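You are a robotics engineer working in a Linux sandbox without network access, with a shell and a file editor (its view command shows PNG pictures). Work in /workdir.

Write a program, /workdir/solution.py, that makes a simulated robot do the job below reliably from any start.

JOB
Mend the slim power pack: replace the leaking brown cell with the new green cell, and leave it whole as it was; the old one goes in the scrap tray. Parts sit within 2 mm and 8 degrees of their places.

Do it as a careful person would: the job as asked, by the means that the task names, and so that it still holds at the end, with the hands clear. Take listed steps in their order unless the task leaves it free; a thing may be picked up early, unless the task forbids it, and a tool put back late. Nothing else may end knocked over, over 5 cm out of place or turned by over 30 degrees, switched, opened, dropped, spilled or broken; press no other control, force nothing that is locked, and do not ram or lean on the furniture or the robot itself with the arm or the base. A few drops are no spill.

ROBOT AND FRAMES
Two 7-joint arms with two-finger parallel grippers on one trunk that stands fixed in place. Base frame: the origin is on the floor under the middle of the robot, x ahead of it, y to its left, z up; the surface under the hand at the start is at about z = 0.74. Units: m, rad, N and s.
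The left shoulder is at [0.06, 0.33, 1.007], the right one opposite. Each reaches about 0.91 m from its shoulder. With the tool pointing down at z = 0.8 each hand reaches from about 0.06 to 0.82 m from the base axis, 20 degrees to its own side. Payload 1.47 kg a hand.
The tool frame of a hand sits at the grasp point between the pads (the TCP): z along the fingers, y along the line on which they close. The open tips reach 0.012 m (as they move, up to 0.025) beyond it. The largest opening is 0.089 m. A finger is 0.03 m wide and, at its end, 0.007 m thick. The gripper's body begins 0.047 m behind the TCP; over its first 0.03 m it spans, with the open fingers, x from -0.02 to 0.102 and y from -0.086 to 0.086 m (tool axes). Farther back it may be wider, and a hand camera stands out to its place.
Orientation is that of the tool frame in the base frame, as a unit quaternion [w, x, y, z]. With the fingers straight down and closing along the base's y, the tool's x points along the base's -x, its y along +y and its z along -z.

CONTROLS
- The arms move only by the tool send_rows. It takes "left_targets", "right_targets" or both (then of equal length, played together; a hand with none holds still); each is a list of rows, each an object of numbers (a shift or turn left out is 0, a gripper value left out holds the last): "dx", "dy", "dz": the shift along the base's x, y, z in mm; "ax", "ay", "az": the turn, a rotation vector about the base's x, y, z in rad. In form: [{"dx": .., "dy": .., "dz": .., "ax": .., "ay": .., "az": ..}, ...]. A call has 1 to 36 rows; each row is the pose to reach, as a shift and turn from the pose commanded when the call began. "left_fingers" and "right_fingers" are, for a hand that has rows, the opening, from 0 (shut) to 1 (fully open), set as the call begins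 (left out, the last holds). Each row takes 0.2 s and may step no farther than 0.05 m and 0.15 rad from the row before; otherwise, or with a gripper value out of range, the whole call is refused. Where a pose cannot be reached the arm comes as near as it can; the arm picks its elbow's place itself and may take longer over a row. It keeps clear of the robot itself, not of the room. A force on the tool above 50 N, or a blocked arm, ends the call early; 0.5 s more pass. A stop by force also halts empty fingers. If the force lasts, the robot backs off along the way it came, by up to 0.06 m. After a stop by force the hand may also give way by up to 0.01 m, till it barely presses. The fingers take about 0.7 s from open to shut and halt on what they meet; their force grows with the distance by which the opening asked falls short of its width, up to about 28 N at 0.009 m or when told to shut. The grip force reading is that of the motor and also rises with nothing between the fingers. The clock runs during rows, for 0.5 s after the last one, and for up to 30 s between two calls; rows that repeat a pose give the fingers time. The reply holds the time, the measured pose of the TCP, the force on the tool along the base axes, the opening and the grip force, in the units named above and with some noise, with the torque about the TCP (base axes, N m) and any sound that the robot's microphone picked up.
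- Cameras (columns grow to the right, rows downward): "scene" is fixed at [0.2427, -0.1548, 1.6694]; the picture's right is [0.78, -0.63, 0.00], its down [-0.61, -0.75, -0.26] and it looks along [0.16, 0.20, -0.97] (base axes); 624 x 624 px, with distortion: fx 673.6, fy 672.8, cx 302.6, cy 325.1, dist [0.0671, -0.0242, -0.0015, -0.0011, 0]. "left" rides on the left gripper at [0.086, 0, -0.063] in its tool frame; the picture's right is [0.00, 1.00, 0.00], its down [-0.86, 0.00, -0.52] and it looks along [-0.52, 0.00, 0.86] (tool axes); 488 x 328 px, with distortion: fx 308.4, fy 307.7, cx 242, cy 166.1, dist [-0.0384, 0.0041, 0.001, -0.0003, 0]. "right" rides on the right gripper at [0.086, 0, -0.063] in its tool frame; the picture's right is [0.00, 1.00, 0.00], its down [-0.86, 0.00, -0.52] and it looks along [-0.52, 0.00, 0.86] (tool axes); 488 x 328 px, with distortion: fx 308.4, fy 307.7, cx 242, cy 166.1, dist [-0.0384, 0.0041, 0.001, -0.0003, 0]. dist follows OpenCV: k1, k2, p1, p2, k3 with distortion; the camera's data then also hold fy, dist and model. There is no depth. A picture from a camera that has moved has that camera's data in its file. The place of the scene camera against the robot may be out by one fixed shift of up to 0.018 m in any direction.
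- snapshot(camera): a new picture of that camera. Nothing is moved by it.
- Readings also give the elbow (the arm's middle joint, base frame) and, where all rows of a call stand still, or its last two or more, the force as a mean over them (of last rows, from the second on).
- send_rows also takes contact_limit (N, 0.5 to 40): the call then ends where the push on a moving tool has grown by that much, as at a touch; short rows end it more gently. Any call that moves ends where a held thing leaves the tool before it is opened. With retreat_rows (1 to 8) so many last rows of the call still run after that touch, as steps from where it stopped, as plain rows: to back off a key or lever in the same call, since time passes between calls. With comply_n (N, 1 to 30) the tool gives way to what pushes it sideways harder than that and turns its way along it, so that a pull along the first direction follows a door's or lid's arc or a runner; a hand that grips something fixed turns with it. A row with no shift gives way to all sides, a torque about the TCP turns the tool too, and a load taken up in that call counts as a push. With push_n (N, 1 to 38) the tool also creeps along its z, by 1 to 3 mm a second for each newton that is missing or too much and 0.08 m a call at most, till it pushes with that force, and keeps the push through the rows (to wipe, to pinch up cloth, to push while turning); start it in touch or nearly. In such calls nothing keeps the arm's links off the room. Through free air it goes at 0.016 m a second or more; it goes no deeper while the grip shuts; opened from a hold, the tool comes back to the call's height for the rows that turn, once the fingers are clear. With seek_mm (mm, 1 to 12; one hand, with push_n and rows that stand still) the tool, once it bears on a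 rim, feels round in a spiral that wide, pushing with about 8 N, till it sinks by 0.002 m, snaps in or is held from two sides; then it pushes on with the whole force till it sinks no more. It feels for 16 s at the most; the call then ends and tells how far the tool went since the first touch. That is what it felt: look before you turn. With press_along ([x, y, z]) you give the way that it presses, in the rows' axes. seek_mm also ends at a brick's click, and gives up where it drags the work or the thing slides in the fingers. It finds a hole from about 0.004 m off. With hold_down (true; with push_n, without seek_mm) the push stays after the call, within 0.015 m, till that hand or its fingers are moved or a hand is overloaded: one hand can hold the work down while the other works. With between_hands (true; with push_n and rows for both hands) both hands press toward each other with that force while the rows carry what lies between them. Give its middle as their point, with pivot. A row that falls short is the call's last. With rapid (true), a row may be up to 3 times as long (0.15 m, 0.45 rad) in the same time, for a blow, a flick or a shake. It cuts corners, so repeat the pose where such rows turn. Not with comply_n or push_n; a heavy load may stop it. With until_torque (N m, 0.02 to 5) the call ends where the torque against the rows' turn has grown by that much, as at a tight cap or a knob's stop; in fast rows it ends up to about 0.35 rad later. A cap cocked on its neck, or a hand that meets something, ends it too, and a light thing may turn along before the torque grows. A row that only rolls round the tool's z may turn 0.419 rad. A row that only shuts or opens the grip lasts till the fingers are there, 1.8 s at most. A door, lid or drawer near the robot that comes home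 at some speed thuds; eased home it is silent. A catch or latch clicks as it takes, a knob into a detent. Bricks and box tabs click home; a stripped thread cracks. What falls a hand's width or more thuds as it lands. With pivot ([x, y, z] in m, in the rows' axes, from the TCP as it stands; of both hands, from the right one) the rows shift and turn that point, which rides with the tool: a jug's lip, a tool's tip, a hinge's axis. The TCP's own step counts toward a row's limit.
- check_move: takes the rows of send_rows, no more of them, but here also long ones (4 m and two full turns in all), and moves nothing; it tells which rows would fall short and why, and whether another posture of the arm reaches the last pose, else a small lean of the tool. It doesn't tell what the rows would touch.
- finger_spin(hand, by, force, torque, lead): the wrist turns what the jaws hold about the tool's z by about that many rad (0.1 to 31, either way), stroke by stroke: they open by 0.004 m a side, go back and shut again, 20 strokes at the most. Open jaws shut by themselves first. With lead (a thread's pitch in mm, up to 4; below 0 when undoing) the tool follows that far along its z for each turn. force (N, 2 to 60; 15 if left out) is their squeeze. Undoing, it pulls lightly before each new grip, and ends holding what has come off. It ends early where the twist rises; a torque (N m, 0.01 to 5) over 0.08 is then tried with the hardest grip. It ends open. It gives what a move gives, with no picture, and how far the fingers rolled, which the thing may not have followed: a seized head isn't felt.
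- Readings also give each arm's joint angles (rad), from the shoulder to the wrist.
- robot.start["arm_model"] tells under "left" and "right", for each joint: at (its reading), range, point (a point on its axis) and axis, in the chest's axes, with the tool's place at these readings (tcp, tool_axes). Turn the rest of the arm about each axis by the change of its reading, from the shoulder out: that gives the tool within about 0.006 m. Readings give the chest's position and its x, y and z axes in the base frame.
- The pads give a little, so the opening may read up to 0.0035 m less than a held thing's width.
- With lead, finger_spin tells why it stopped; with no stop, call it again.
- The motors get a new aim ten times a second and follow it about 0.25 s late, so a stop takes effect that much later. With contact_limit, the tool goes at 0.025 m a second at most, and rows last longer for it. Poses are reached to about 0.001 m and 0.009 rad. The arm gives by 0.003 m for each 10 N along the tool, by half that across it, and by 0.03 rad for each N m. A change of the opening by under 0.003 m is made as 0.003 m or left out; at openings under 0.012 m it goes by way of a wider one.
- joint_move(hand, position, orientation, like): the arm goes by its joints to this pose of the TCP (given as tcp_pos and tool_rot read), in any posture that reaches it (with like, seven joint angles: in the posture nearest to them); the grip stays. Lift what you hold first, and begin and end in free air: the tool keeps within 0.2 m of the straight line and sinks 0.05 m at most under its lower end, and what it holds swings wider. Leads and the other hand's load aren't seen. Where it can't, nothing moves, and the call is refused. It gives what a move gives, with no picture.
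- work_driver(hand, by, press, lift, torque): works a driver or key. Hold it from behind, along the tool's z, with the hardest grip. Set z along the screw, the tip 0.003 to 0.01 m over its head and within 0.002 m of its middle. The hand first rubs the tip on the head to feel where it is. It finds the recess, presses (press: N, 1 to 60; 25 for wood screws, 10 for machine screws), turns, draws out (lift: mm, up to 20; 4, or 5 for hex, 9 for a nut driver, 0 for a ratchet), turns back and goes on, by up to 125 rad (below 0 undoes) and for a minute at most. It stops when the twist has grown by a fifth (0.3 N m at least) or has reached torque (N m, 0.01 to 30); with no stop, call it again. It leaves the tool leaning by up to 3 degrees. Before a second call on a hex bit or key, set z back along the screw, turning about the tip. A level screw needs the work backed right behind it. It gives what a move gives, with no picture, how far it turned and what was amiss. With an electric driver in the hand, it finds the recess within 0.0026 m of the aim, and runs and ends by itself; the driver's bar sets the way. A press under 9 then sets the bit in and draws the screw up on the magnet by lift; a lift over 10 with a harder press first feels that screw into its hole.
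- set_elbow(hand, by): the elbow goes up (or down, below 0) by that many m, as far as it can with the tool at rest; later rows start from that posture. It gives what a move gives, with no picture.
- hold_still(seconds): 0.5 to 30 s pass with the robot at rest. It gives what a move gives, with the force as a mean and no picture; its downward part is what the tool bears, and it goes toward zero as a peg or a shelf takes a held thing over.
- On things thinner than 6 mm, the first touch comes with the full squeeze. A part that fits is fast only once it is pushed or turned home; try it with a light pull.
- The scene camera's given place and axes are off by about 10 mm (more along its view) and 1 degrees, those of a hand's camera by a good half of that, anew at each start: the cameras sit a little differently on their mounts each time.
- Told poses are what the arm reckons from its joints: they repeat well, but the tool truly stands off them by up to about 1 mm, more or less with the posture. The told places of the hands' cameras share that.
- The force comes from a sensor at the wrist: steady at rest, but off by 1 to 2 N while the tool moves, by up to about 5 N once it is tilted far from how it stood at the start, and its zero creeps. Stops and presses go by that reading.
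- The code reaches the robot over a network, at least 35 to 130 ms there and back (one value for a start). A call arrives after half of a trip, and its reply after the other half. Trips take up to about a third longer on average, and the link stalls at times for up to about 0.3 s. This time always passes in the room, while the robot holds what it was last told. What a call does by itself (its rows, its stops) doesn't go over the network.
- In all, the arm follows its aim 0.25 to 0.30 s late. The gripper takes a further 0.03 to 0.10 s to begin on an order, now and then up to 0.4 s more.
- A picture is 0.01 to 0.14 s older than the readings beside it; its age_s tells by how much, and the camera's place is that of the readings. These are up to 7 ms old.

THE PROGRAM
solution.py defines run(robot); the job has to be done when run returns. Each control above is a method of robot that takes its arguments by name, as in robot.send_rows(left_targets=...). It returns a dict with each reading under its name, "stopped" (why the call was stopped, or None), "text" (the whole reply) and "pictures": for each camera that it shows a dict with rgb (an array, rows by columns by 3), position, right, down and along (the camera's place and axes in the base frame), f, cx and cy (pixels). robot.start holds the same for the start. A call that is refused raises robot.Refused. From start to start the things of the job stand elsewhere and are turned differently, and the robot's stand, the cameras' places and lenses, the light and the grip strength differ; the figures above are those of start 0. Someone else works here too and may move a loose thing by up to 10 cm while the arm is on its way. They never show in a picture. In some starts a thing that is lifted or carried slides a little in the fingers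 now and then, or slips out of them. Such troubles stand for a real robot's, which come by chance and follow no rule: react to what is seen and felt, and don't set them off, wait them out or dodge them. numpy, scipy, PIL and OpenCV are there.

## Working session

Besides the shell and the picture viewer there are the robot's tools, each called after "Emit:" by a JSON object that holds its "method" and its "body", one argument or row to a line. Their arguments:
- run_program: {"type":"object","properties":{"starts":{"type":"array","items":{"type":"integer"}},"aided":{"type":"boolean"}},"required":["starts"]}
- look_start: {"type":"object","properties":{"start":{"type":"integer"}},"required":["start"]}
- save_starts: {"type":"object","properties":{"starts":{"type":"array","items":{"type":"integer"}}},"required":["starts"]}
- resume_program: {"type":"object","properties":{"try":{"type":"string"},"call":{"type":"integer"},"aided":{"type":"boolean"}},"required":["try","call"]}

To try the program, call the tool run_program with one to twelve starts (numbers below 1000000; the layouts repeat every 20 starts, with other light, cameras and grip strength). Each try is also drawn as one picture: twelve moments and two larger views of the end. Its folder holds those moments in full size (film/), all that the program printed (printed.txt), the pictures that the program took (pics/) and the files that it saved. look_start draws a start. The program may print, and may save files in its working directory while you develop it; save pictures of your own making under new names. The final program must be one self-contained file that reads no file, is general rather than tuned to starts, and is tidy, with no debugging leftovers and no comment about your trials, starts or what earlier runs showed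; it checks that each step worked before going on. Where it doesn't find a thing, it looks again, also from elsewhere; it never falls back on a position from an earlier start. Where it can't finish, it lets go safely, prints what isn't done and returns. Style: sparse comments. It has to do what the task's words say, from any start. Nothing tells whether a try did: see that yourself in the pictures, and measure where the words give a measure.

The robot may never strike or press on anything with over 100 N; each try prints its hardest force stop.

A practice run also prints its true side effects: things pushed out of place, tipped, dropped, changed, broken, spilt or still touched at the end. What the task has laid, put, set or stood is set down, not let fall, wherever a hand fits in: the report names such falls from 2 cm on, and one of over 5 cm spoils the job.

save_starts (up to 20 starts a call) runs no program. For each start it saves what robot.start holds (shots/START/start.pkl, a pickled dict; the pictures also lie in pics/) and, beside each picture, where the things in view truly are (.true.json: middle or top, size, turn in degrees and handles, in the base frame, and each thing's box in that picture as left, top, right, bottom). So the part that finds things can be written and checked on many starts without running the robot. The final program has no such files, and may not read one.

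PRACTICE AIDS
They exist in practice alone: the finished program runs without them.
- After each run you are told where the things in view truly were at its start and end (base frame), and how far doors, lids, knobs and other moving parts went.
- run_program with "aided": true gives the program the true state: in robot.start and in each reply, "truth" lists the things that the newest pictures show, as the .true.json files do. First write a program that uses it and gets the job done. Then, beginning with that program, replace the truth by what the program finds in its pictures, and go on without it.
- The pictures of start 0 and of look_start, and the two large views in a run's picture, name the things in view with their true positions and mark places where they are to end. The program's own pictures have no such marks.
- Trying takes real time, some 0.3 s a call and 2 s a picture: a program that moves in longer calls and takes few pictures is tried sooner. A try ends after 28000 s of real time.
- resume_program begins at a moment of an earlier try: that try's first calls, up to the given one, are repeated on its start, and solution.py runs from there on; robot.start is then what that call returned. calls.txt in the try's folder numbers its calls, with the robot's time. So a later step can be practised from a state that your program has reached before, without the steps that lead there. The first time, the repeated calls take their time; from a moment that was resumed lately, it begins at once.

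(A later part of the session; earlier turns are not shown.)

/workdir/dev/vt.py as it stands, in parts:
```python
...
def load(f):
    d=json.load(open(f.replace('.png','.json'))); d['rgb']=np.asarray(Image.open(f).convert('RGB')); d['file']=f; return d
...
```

View /tmp/m.png

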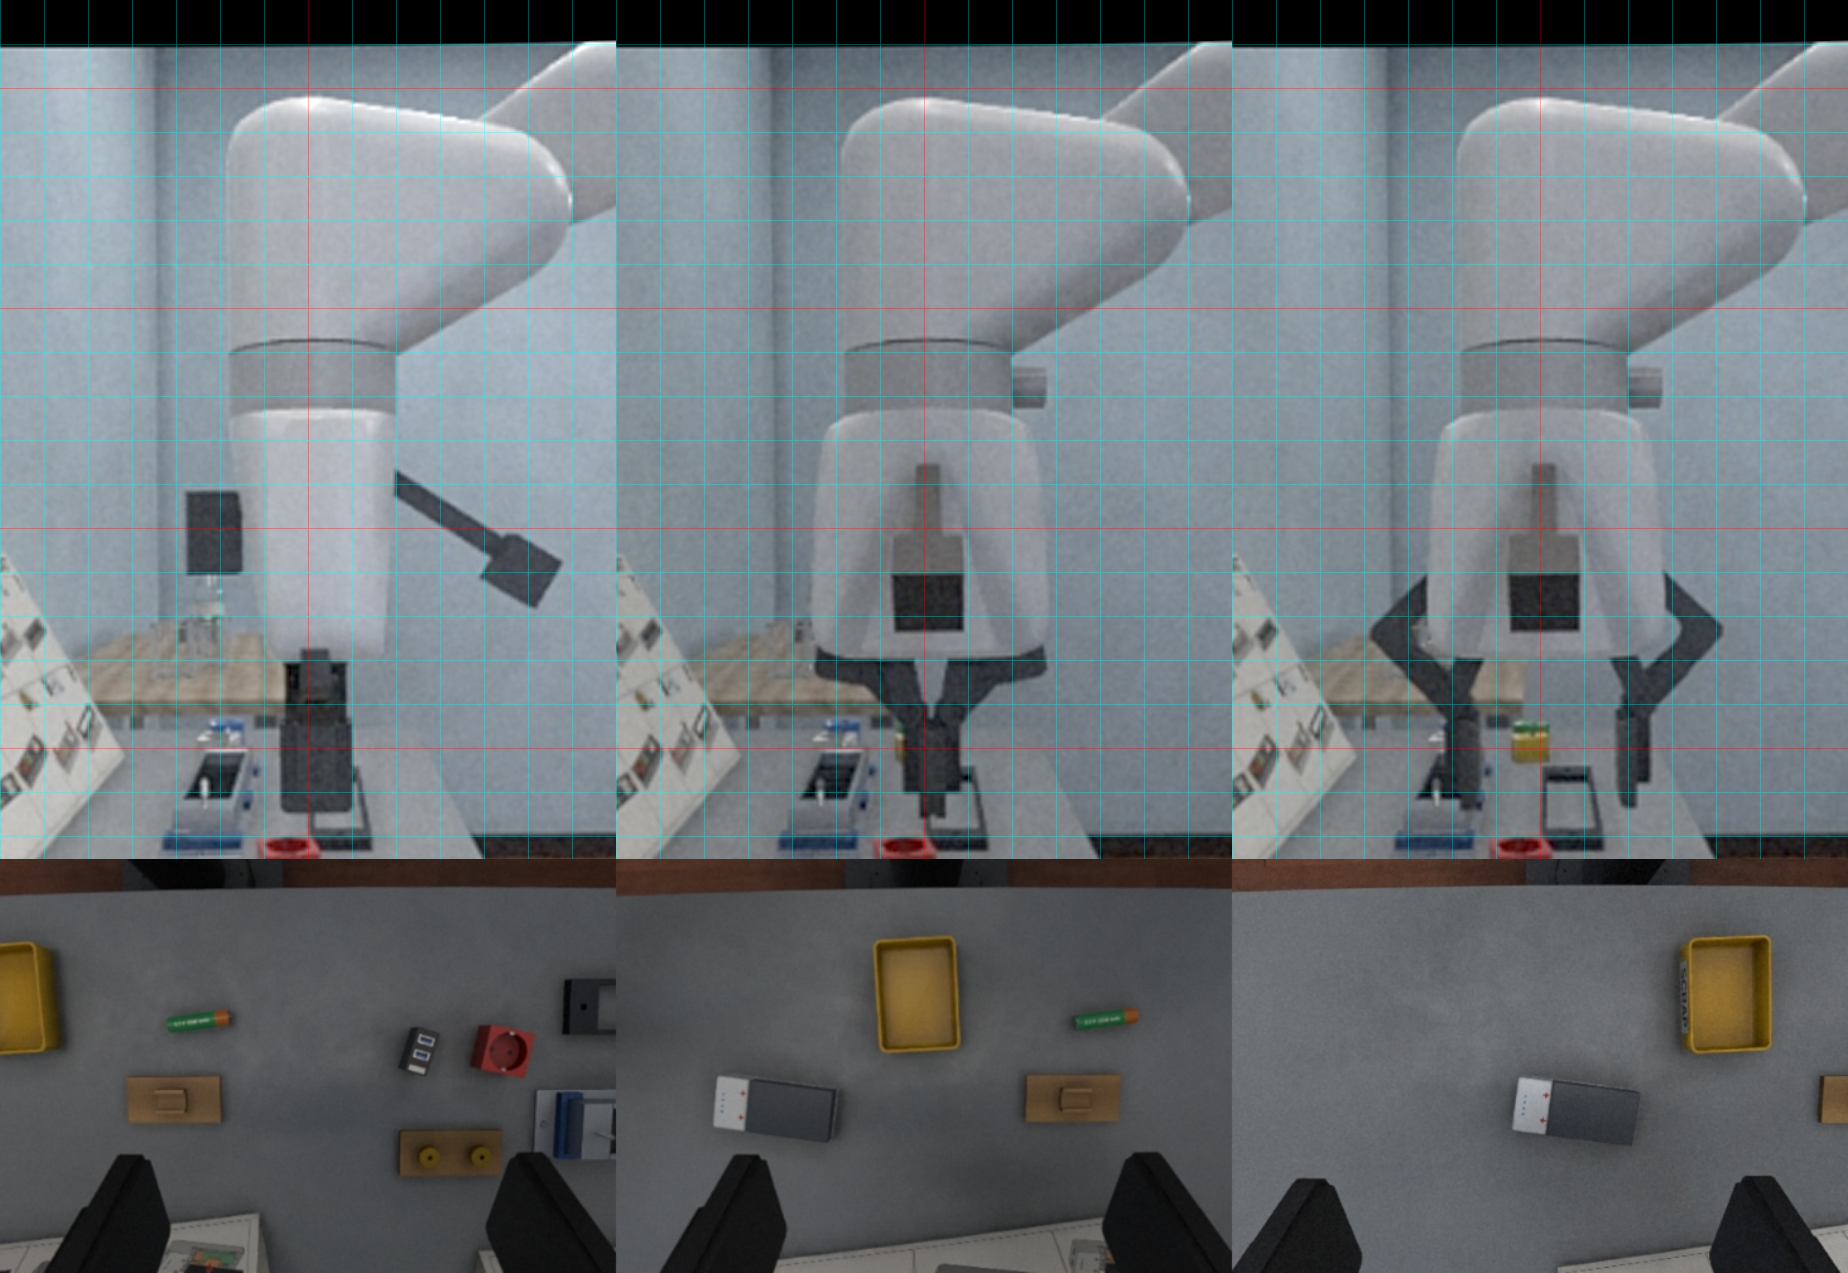

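```bash
cd /workdir; cat > dev/kin.py <<'EOF'
import numpy as np, pickle, json
from scipy.spatial.transform import Rotation as Rot
from scipy.optimize import least_squares
D=np.pi/180
def Rz(a): return Rot.from_rotvec([0,0,a]).as_matrix()
def Ry(a): return Rot.from_rotvec([0,a,0]).as_matrix()
def Rx(a): return Rot.from_rotvec([a,0,0]).as_matrix()
DOWN=np.diag([-1.,1,-1])
M=pickle.load(open('/workdir/shots/0/start.pkl','rb'))['arm_model']
def fk(h,q):
    m=M[h];R=np.eye(3);t=np.zeros(3);pts=[]
    for a,p,ax,qq in zip(m['at'],m['point'],m['axis'],q):
        p=np.array(p);ax=np.array(ax);ax=ax/np.linalg.norm(ax);pts.append(R@p+t+[0,0,1.007])
        r=Rot.from_rotvec(ax*(qq-a)).as_matrix(); t=t+R@(p-r@p);R=R@r
    return R@m['tcp']+t+[0,0,1.007],R@np.array(m['tool_axes']).T,np.array(pts)
def ik(h,p,R,q3=0):
    sh=np.array([0.06,0.33 if h=='left' else -0.33]); w=p-R[:,2]*0.247; az=np.arctan2(*(w[:2]-sh)[::-1])
    sg=-1 if h=='left' else 1
    best=None
    for q7 in(0,2,-2):
      for q6 in (1.0,-0.5):
        def res(q):
            a,b,_=fk(h,q); return np.r_[(a-p)*10,(b-R).ravel(),(q[2]-q3)*.3,q[4]*0.001]
        s=least_squares(res,[sg*az,0.2,q3,2,0,q6,q7],max_nfev=40)
        s.x[6]=(s.x[6]+np.pi)%(2*np.pi)-np.pi
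        c=s.cost+0.001*abs(s.x[4])
        if best is None or c<best[0]: best=(c,s.x,s.cost)
      if best[2]<1e-4 and abs(best[1][4])<1.5: break
    return best[1],best[2]
def truth(s):
    T={}
    for c in ['scene','left','right']:
        for t in json.load(open(f'/workdir/shots/{s}/pics/000_{c}.true.json'))['things']: T[t['name']]=t
    return T
if __name__=='__main__':
    np.set_printoptions(precision=2,suppress=True,linewidth=200)
    for s in range(20):
        t=truth(s)['slim power pack'];P=np.r_[t['centre'][:2],0];yw=t['yaw']*D
        R=Rz(yw+np.pi)@Ry(30*D)@DOWN;p=P+Rz(yw)@[-0.0205,0,0.752]-R@[-0.0138,0,0.0248]
        q,c=ik('left',p,R);o=f'{s:2d} {t["yaw"]:5.0f} L {q[[1,3,4,5,6]]} d={np.linalg.norm(fk("left",q)[2][5]-[.06,.33,1.007]):.2f} {c>1e-4:d}'
        for side in(1,-1):
            R=Rz(yw)@Ry(40*D)@Rz(side*np.pi/2)@DOWN;p=P+Rz(yw)@[0.048,0,0.772]-R@[0,0,0.025]
            q,c=ik('right',p,R);o+=f' | R {q[[4,5,6]]} d={np.linalg.norm(fk("right",q)[2][5]-[.06,-.33,1.007]):.2f} {c>1e-4:d}'
        print(o)
EOF
python3 dev/kin.py
```

```text
 0   -98 L [ 0.65  1.78  0.87  0.56 -1.67] d=0.50 0 | R [1.15 0.77 2.31] d=0.35 0 | R [ 1.15  0.77 -0.83] d=0.35 0
 1   -70 L [ 0.5   2.06  1.14  0.29 -1.61] d=0.44 0 | R [0.83 1.03 2.4 ] d=0.48 0 | R [ 0.83  1.03 -0.74] d=0.48 0
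 2   -56 L [ 0.54  2.02  1.11  0.15 -1.35] d=0.45 0 | R [0.66 1.27 2.39] d=0.56 0 | R [ 0.66  1.27 -0.75] d=0.56 0
 3   -96 L [ 0.59  1.86  0.82  0.72 -1.93] d=0.49 0 | R [1.21 0.66 2.6 ] d=0.45 0 | R [ 1.21  0.66 -0.54] d=0.45 0
 4  -112 L [ 0.59  1.84  0.71  0.87 -2.12] d=0.49 0 | R [-1.62 -0.55 -0.76] d=0.45 0 | R [-1.62 -0.55  2.38] d=0.45 0
 5   -62 L [ 0.67  1.81  0.88  0.27 -1.24] d=0.49 0 | R [0.67 1.29 2.43] d=0.57 0 | R [ 0.67  1.29 -0.71] d=0.57 0
 6  -128 L [ 0.37  2.19  0.78  0.79 -2.26] d=0.41 0 | R [-0.3  -0.76 -1.6 ] d=0.19 0 | R [-0.3  -0.76  1.54] d=0.19 0
 7   -97 L [ 0.37  2.2   0.81  0.76 -2.23] d=0.41 0 | R [1.38 0.45 2.75] d=0.47 0 | R [ 1.38  0.45 -0.39] d=0.47 0
 8   -69 L [ 0.16  2.86 -1.11 -0.46  0.22] d=0.22 0 | R [1.24 0.72 2.35] d=0.35 0 | R [ 1.24  0.72 -0.79] d=0.35 0
 9   -65 L [ 0.37  2.26  1.51  0.14 -1.76] d=0.39 0 | R [0.86 0.98 2.3 ] d=0.42 0 | R [ 0.86  0.98 -0.84] d=0.42 0
10  -137 L [ 0.81  1.44  0.53  1.16 -2.23] d=0.56 0 | R [-0.48 -0.55 -1.45] d=0.30 0 | R [-0.47 -0.55  1.69] d=0.30 0
11   -82 L [ 0.37  2.25  1.35  0.26 -1.81] d=0.39 0 | R [1.1  0.81 2.24] d=0.32 0 | R [ 1.1   0.81 -0.9 ] d=0.32 0
12   -34 L [ 0.01  3.15 -0.13 -0.54 -0.  ] d=0.14 0 | R [0.74 1.16 2.42] d=0.53 0 | R [ 0.74  1.16 -0.72] d=0.53 0
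13  -134 L [ 0.59  1.82  0.61  0.99 -2.26] d=0.49 0 | R [-0.35 -0.64 -1.54] d=0.25 0 | R [-0.35 -0.64  1.6 ] d=0.25 0
14  -100 L [ 0.48  2.07  1.01  0.51 -1.86] d=0.44 0 | R [1.37 0.66 2.28] d=0.29 0 | R [ 1.37  0.66 -0.87] d=0.29 0
15  -140 L [ 0.77  1.49  0.47  1.22 -2.37] d=0.56 0 | R [-0.09 -0.44 -1.54] d=0.35 0 | R [-0.09 -0.44  1.61] d=0.35 0
16  -117 L [ 0.63  1.79  0.77  0.79 -1.97] d=0.50 0 | R [-1.44 -0.65 -1.28] d=0.31 0 | R [-1.44 -0.65  1.86] d=0.31 0
17   -44 L [ 0.31  2.58  0.22 -0.28 -0.11] d=0.30 0 | R [0.66 1.15 2.21] d=0.46 0 | R [ 0.66  1.15 -0.93] d=0.46 0
18   -68 L [ 0.07  2.64  1.59  0.31 -2.17] d=0.29 0 | R [1.09 0.79 2.47] d=0.43 0 | R [ 1.09  0.79 -0.67] d=0.43 0
19   -66 L [ 0.58  1.92  0.97  0.46 -1.66] d=0.47 0 | R [0.7  1.67 3.06] d=0.62 0 | R [ 0.74  1.25 -0.41] d=0.62 0
```

```bash
cd /workdir; ls -la . dev runs; cat dev/lib0.py
```

```text
.:
total 32
drwxr-xr-x  7 agent agent 4096 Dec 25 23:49 .
drwxr-xr-x 22 root  root  4096 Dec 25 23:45 ..
drwxr-xr-x  2 agent agent 4096 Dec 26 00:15 dev
drwxr-xr-x  2 agent agent 4096 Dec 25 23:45 pics
drwxr-xr-x 13 agent agent 4096 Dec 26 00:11 runs
drwxr-xr-x 22 agent agent 4096 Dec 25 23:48 shots
-rw-r--r--  1 agent agent 4091 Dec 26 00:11 solution.py
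drwxr-xr-x  3 agent agent 4096 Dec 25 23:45 start0

dev:
total 88
drwxr-xr-x 2 agent agent 4096 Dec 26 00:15 .
drwxr-xr-x 7 agent agent 4096 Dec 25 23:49 ..
-rw-r--r-- 1 agent agent  312 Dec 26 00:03 ba0.npy
-rw-r--r-- 1 agent agent 2026 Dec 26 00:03 ba0.py
-rw-r--r-- 1 agent agent  854 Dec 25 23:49 e1.py
-rw-r--r-- 1 agent agent 1701 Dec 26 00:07 e10.py
-rw-r--r-- 1 agent agent  955 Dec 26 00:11 e11.py
-rw-r--r-- 1 agent agent 1103 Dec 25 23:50 e2.py
-rw-r--r-- 1 agent agent 1221 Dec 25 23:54 e3.py
-rw-r--r-- 1 agent agent 1156 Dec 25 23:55 e4.py
-rw-r--r-- 1 agent agent 1353 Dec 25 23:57 e5.py
-rw-r--r-- 1 agent agent 1063 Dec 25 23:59 e6.py
-rw-r--r-- 1 agent agent 1101 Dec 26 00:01 e7.py
-rw-r--r-- 1 agent agent 1291 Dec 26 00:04 e8.py
-rw-r--r-- 1 agent agent 1852 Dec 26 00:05 e9.py
-rw-r--r-- 1 agent agent 2235 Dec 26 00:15 kin.py
-rw-r--r-- 1 agent agent 3136 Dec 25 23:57 lib0.py
-rw-r--r-- 1 agent agent  705 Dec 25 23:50 mont.py
-rw-r--r-- 1 agent agent 1322 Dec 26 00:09 ortho.py
-rw-r--r-- 1 agent agent  375 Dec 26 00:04 v0.py
-rw-r--r-- 1 agent agent 1803 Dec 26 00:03 vt.py
-rw-r--r-- 1 agent agent  609 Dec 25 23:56 zoom.py

runs:
total 52
drwxr-xr-x 13 agent agent 4096 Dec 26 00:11 .
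drwxr-xr-x  7 agent agent 4096 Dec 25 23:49 ..
drwxr-xr-x  4 agent agent 4096 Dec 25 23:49 002_start0
drwxr-xr-x  4 agent agent 4096 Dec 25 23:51 003_start0
drwxr-xr-x  4 agent agent 4096 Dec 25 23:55 004_start0
drwxr-xr-x  4 agent agent 4096 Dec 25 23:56 005_start0
drwxr-xr-x  4 agent agent 4096 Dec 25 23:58 006_start0
drwxr-xr-x  4 agent agent 4096 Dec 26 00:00 007_start0
drwxr-xr-x  4 agent agent 4096 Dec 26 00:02 008_start0
drwxr-xr-x  4 agent agent 4096 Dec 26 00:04 009_start0
drwxr-xr-x  4 agent agent 4096 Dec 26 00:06 010_start0
drwxr-xr-x  4 agent agent 4096 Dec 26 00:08 011_start0
drwxr-xr-x  4 agent agent 4096 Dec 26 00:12 012_start0
import numpy as np, pickle, time
from scipy.spatial.transform import Rotation as Rot

def q2R(q): return Rot.from_quat([q[1],q[2],q[3],q[0]]).as_matrix()
def R2q(R):
    x,y,z,w=Rot.from_matrix(R).as_quat(); return [float(w),float(x),float(y),float(z)]
def Rz(a): return Rot.from_rotvec([0,0,a]).as_matrix()
def Ry(a): return Rot.from_rotvec([0,a,0]).as_matrix()
def Rx(a): return Rot.from_rotvec([a,0,0]).as_matrix()
DOWN=np.diag([-1.,1,-1])
D=np.pi/180
class Bot:
    def __init__(s,robot):
        s.r=robot; s.last=robot.start; s.cmd={}
        for h in('left','right'): s.sync(h)
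        s.n=0
    def pose(s,h): return np.array(s.last[h+'_tcp_pos']),q2R(s.last[h+'_tool_rot'])
    def sync(s,h): s.cmd[h]=s.pose(h)
    def show(s,h,tag=''):
        L=s.last
        print(tag,'t',L['t'],h,L[h+'_tcp_pos'],'cmd',np.round(s.cmd[h][0],4),'F',L[h+'_ft_force'],'T',L[h+'_torque'],'gap',L[h+'_finger_gap'],'gf',L[h+'_grasp_force'],'stop',(L['stopped'] or '')[:60],'|',[l[:150] for l in L['text'].split('\n') if not l.startswith(('stopped','t:','left_','right_','chest','left joints','right joints'))])
    def move(s,h,p=None,R=None,fingers=None,step=0.04,astep=0.13,hold=0,n=None,**kw):
        p0,R0=s.cmd[h]
        p=p0 if p is None else np.array(p,float); R=R0 if R is None else R
        rv=Rot.from_matrix(R@R0.T).as_rotvec()
        if n is None: n=int(max(1,np.ceil(np.linalg.norm(p-p0)/step),np.ceil(np.linalg.norm(rv)/astep)))
        if n+hold>36:
            s.move(h,(p+p0)/2,Rot.from_rotvec(rv/2).as_matrix()@R0,fingers,step,astep,0,**kw)
            if s.last['stopped']: return s.last
            return s.move(h,p,R,None,step,astep,hold,**kw)
        rows=[]
        for i in list(range(1,n+1))+[n]*hold:
            d=(p-p0)*i/n*1000; a=rv*i/n
            rows.append(dict(dx=d[0],dy=d[1],dz=d[2],ax=a[0],ay=a[1],az=a[2]))
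        rows=[{k:float(v) for k,v in r.items()} for r in rows]
        a={h+'_targets':rows}
        if fingers is not None: a[h+'_fingers']=float(fingers)
        s.last=s.r.send_rows(**a,**kw)
        s.cmd[h]=(p,R)
        if s.last['stopped']: s.sync(h)
        return s.last
    def snap(s,cam,name=None):
        r=s.r.snapshot(camera=cam)
        s.n+=1
        pickle.dump(r,open(f'snap_{name or s.n}.pkl','wb'))
        return r
    def truth(s,name,r=None):
        T=(r or s.r.start)['truth']
        if isinstance(T,dict): T=T['things']
        return [t for t in T if t['name']==name][0]
def cam_pose(target,dist,yaw,pitch):
    """tool pose so that the camera looks at target; pitch 0 = straight down"""
    R=Rz(yaw)@Ry(np.arctan2(.5174,.8557)-pitch)@DOWN
    al=R@np.array([-.5174,0,.8557])
    c=np.array(target)-al*dist
    return c-R@np.array([.086,0,-.063]),R
def tr(r,names=('pack','cover','cell','keep','bridge','clip','clamp')):
    return [(t['name'],t['centre'],t['yaw'],t['tilt']) for t in r['truth'] if 'centre' in t and any(n in t['name'] for n in names) and 'rest' not in t['name']]
def settle(b,h,p,R=None,tol=0.0003,n=3):
    for i in range(n):
        e=np.array(p)-b.pose(h)[0]
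        if np.linalg.norm(e)<tol: break
        b.move(h,b.cmd[h][0]+e*0.8,hold=1)
```

```bash
cd /workdir; cat dev/vt.py dev/v0.py dev/ba0.py dev/ortho.py dev/kin.py dev/mont.py dev/zoom.py
```

```text
import numpy as np, json, cv2, glob
from PIL import Image
from scipy.spatial.transform import Rotation as Rot
from scipy.optimize import least_squares
def load(f):
    d=json.load(open(f.replace('.png','.json'))); d['rgb']=np.asarray(Image.open(f).convert('RGB')); d['file']=f; return d
def campose(p,c):
    R=np.array([p['right'],p['down'],p['along']]).T
    U,_,V=np.linalg.svd(R); R=U@V
    return np.array(p['position'])+R@c[:3], R@Rot.from_rotvec(c[3:6]).as_matrix()
def proj(p,c,X):
    o,R=campose(p,c); Y=(np.atleast_2d(X)-o)@R
    x,y=Y[:,0]/Y[:,2],Y[:,1]/Y[:,2]; k1,k2,p1,p2,k3=p['dist']; r=x*x+y*y; g=1+r*(k1+r*(k2+r*k3))
    return np.c_[p['f']*(x*g+2*p1*x*y+p2*(r+2*x*x))+p['cx'],p['fy']*(y*g+p1*(r+2*y*y)+2*p2*x*y)+p['cy']]
def ray(p,c,uv):
    o,R=campose(p,c)
    K=np.array([[p['f'],0,p['cx']],[0,p['fy'],p['cy']],[0,0,1]])
    n=cv2.undistortPoints(np.array(uv,float).reshape(-1,1,2),K,np.array(p['dist'],float)).reshape(-1,2)
    return o,np.c_[n,np.ones(len(n))]@R.T
def onz(p,c,uv,z):
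    o,d=ray(p,c,uv); return o+d*((z-o[2])/d[:,2:3])
def Rz(a): return Rot.from_rotvec([0,0,a]).as_matrix()
def W(P,X): return np.atleast_2d(X)@Rz(P[2]).T+[P[0],P[1],0]
def blob(p,uv,ch,r):
    im=p['rgb'].astype(float); s=(im[...,0]-im[...,1]) if ch=='r' else im[...,2]-im[...,0]
    s=s/(cv2.GaussianBlur(im.mean(2),(0,0),4)+5)
    uv=np.array(uv,float)
    for rr in (r*1.6,r,r):
        x0,y0=int(round(uv[0])),int(round(uv[1]));k=int(rr+1)
        if x0<k or y0<k or x0+k>=s.shape[1] or y0+k>=s.shape[0]: return None
        w=s[y0-k:y0+k+1,x0-k:x0+k+1]; Y,X=np.mgrid[y0-k:y0+k+1,x0-k:x0+k+1]
        w=w-np.median(w); w=w*(np.hypot(X-uv[0],Y-uv[1])<rr)
        if w.max()<0.1: return None
        w=np.clip(w-0.3*w.max(),0,None); uv=np.array([(w*X).sum(),(w*Y).sum()])/w.sum()
    return uv
CAL={'left':np.array([-4.63,1.02,5.99,-6.69,-10.06,6.66])/1000}
def packpose(p,P,c):
    F=np.array([[0.031,-0.0125,0.767],[0.031,0.0125,0.767]])
    u=[blob(p,x,'r',8) for x in proj(p,c,W(P,F))]
    u=[blob(p,x,'r',8) for x in u]
    X=onz(p,c,u,0.767); d=X[1]-X[0]; yaw=np.arctan2(d[1],d[0])-np.pi/2
    m=X.mean(0)-Rz(yaw)@[0.031,0,0]
    return np.array([m[0],m[1],yaw])
import sys; sys.path.insert(0,'dev')
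from vt import *
np.set_printoptions(precision=2,suppress=True,linewidth=200)
G=[(sorted(glob.glob('runs/002*/pics/*left.png'))[1:6]+['runs/002_start0/pics/000_left.png'],[0.481,-0.161,-98*np.pi/180]),
   (sorted(glob.glob('runs/005*/pics/*png'))[-7:],[0.482,-0.159,-97.5*np.pi/180])]
def comps(p,P,ch):
    im=p['rgb'].astype(float); s=(im[...,0]-im[...,1]) if ch=='r' else im[...,2]-im[...,0]
    s=s/(cv2.GaussianBlur(im.mean(2),(0,0),4)+5); s=cv2.GaussianBlur(s,(0,0),0.7); s=s-cv2.medianBlur((s*100+100).clip(0,255).astype('uint8'),15)/100+1
    n,l,st,ce=cv2.connectedComponentsWithStats((s>(0.15 if ch=='r' else 0.12)).astype('uint8'))
    X=(onz(p,np.zeros(6),ce[1:],0.767)-[P[0],P[1],0])@Rz(P[2]) if n>1 else np.zeros((0,3))
    ok=(abs(X[:,0]-(0.031 if ch=='r' else 0.051))<0.011)&(abs(X[:,1])<0.022)&(st[1:,4]<150)
    o=np.argsort(X[ok,1]); return ce[1:][ok][o],X[ok][o]
obs=[]
for g,(fs,P) in enumerate(G):
    for f in fs:
        p=load(f)
        for ch,n,off in(('r',2,0),('b',4,2)):
            uv,X=comps(p,P,ch); print(f[-24:],ch,(X[:,:2]*1000).round(1).tolist())
            if len(uv)==n:
                for i in range(n):
                    u=blob(p,uv[i],ch,7 if ch=='r' else 3)
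                    if u is not None: obs.append((g,p,off+i,u))
def unpack(v):
    F=np.array([[v[18],-v[19],v[22]],[v[18],v[19],v[22]]]+[[v[20],k*v[21],v[22]] for k in(-1.5,-.5,.5,1.5)])
    return v[:6],v[6:12],[v[12:15],v[15:18]],F
def res(v):
    cl,cr,Ps,F=unpack(v)
    r=[proj(p,cl if 'left' in p['file'] else cr,W(Ps[g],F[i]))[0]-u for g,p,i,u in obs]
    return np.r_[np.ravel(r),v[:3]/0.005*.2,v[3:6]/0.01*.2,v[6:9]/0.005*.2,v[9:12]/0.01*.2,(v[18]-0.031)*1000,(v[22]-0.767)*300]
v=np.r_[np.zeros(12),G[0][1],G[1][1],0.031,0.0125,0.051,0.006,0.767]
s=least_squares(res,v,x_scale=0.001,loss='soft_l1',f_scale=0.5); print(s.x*1000); r=res(s.x)[:-14].reshape(-1,2); print(r.std(0))
for (g,p,i,u),e in zip(obs,r):
    if i==0: print(p['file'][-20:],e)
np.save('dev/ba0.npy',s.x)
import sys; sys.path.insert(0,'dev')
from vt import *
CL=np.array([-4.63,1.02,5.99,-6.69,-10.06,6.66])/1000
exec(open('dev/v0.py').read())
def ortho(p,c,P,z,box=(-66,64,-32,32),s=12,grid=True):
    xs=np.arange(box[0]*s,box[1]*s)/s/1000; ys=-np.arange(-box[3]*s,-box[2]*s)/s/1000
    X,Y=np.meshgrid(xs,ys)
    uv=proj(p,c,W(P,np.c_[X.ravel(),Y.ravel(),np.full(X.size,z)])).reshape(*X.shape,2).astype('float32')
    im=cv2.remap(p['rgb'],uv[...,0],uv[...,1],cv2.INTER_CUBIC)
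    im=(255*(im/255.)**0.65).astype('uint8')
    if grid:
        o=im.copy()
        for x in range(-(-box[0]//5)*5,box[1],5):
            u=(x-box[0])*s; cv2.line(o,(u,0),(u,im.shape[0]),(0,255,255),1)
            if x%10==0: cv2.putText(im,str(x),(u+2,12),0,0.45,(255,255,0),1);cv2.putText(o,str(x),(u+2,12),0,0.45,(255,255,0),1)
        for y in range(-(-box[2]//5)*5,box[3],5):
            v=(box[3]-y)*s; cv2.line(o,(0,v),(im.shape[1],v),(0,255,255),1)
        im=cv2.addWeighted(im,0.75,o,0.25,0)
    return im
if __name__=='__main__':
    D=np.pi/180
    out=[]
    for f,z in[('runs/009_start0/pics/107_left.png',0.7604),('runs/005_start0/pics/050_left.png',0.7604)]:
        p=load(f); P=packpose(p,np.array([0.481,-0.158,-97.5*D]),CL); print(P)
        out.append(ortho(p,CL,P,z))
    Image.fromarray(np.vstack(out)).save('/tmp/m.png')
import numpy as np, pickle, json
from scipy.spatial.transform import Rotation as Rot
from scipy.optimize import least_squares
D=np.pi/180
def Rz(a): return Rot.from_rotvec([0,0,a]).as_matrix()
def Ry(a): return Rot.from_rotvec([0,a,0]).as_matrix()
def Rx(a): return Rot.from_rotvec([a,0,0]).as_matrix()
DOWN=np.diag([-1.,1,-1])
M=pickle.load(open('/workdir/shots/0/start.pkl','rb'))['arm_model']
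def fk(h,q):
    m=M[h];R=np.eye(3);t=np.zeros(3);pts=[]
    for a,p,ax,qq in zip(m['at'],m['point'],m['axis'],q):
        p=np.array(p);ax=np.array(ax);ax=ax/np.linalg.norm(ax);pts.append(R@p+t+[0,0,1.007])
        r=Rot.from_rotvec(ax*(qq-a)).as_matrix(); t=t+R@(p-r@p);R=R@r
    return R@m['tcp']+t+[0,0,1.007],R@np.array(m['tool_axes']).T,np.array(pts)
def ik(h,p,R,q3=0):
    sh=np.array([0.06,0.33 if h=='left' else -0.33]); w=p-R[:,2]*0.247; az=np.arctan2(*(w[:2]-sh)[::-1])
    sg=-1 if h=='left' else 1
    best=None
    for q7 in(0,2,-2):
      for q6 in (1.0,-0.5):
        def res(q):
            a,b,_=fk(h,q); return np.r_[(a-p)*10,(b-R).ravel(),(q[2]-q3)*.3,q[4]*0.001]
        s=least_squares(res,[sg*az,0.2,q3,2,0,q6,q7],max_nfev=40)
        s.x[6]=(s.x[6]+np.pi)%(2*np.pi)-np.pi
        c=s.cost+0.001*abs(s.x[4])
        if best is None or c<best[0]: best=(c,s.x,s.cost)
      if best[2]<1e-4 and abs(best[1][4])<1.5: break
    return best[1],best[2]
def truth(s):
    T={}
    for c in ['scene','left','right']:
        for t in json.load(open(f'/workdir/shots/{s}/pics/000_{c}.true.json'))['things']: T[t['name']]=t
    return T
if __name__=='__main__':
    np.set_printoptions(precision=2,suppress=True,linewidth=200)
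    for s in range(20):
        t=truth(s)['slim power pack'];P=np.r_[t['centre'][:2],0];yw=t['yaw']*D
        R=Rz(yw+np.pi)@Ry(30*D)@DOWN;p=P+Rz(yw)@[-0.0205,0,0.752]-R@[-0.0138,0,0.0248]
        q,c=ik('left',p,R);o=f'{s:2d} {t["yaw"]:5.0f} L {q[[1,3,4,5,6]]} d={np.linalg.norm(fk("left",q)[2][5]-[.06,.33,1.007]):.2f} {c>1e-4:d}'
        for side in(1,-1):
            R=Rz(yw)@Ry(40*D)@Rz(side*np.pi/2)@DOWN;p=P+Rz(yw)@[0.048,0,0.772]-R@[0,0,0.025]
            q,c=ik('right',p,R);o+=f' | R {q[[4,5,6]]} d={np.linalg.norm(fk("right",q)[2][5]-[.06,-.33,1.007]):.2f} {c>1e-4:d}'
        print(o)
import sys,glob
from PIL import Image, ImageDraw
def mont(files,out,cols=3,scale=1.0,crop=None):
    ims=[Image.open(f).convert('RGB') for f in files]
    if crop: ims=[i.crop(crop) for i in ims]
    w=int(max(i.width for i in ims)*scale);h=int(max(i.height for i in ims)*scale)
    cols=min(cols,len(ims))
    W=Image.new('RGB',(cols*w,((len(ims)-1)//cols+1)*h))
    for k,(i,f) in enumerate(zip(ims,files)):
        j=i.resize((int(i.width*scale),int(i.height*scale)),Image.BICUBIC)
        ImageDraw.Draw(j).text((3,3),f[-32:],fill=(255,255,0))
        W.paste(j,((k%cols)*w,(k//cols)*h))
    W.save(out)
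if __name__=='__main__':
    mont(sys.argv[3:],'/tmp/m.png',int(sys.argv[1]),float(sys.argv[2]))
import sys, numpy as np
from PIL import Image, ImageDraw
# zoom.py cols scale x0,y0,x1,y1 files...
cols=int(sys.argv[1]);sc=float(sys.argv[2]);box=tuple(map(int,sys.argv[3].split(',')))
fs=sys.argv[4:]
w=int((box[2]-box[0])*sc);h=int((box[3]-box[1])*sc)
W=Image.new('RGB',(min(cols,len(fs))*w,((len(fs)-1)//cols+1)*h))
for k,f in enumerate(fs):
    i=Image.open(f).convert('RGB').crop(box)
    i=Image.fromarray((255*(np.asarray(i)/255.)**0.6).astype('uint8')).resize((w,h),Image.BICUBIC)
    ImageDraw.Draw(i).text((3,3),f[-32:],fill=(255,255,0))
    W.paste(i,((k%cols)*w,(k//cols)*h))
W.save('/tmp/m.png')
```

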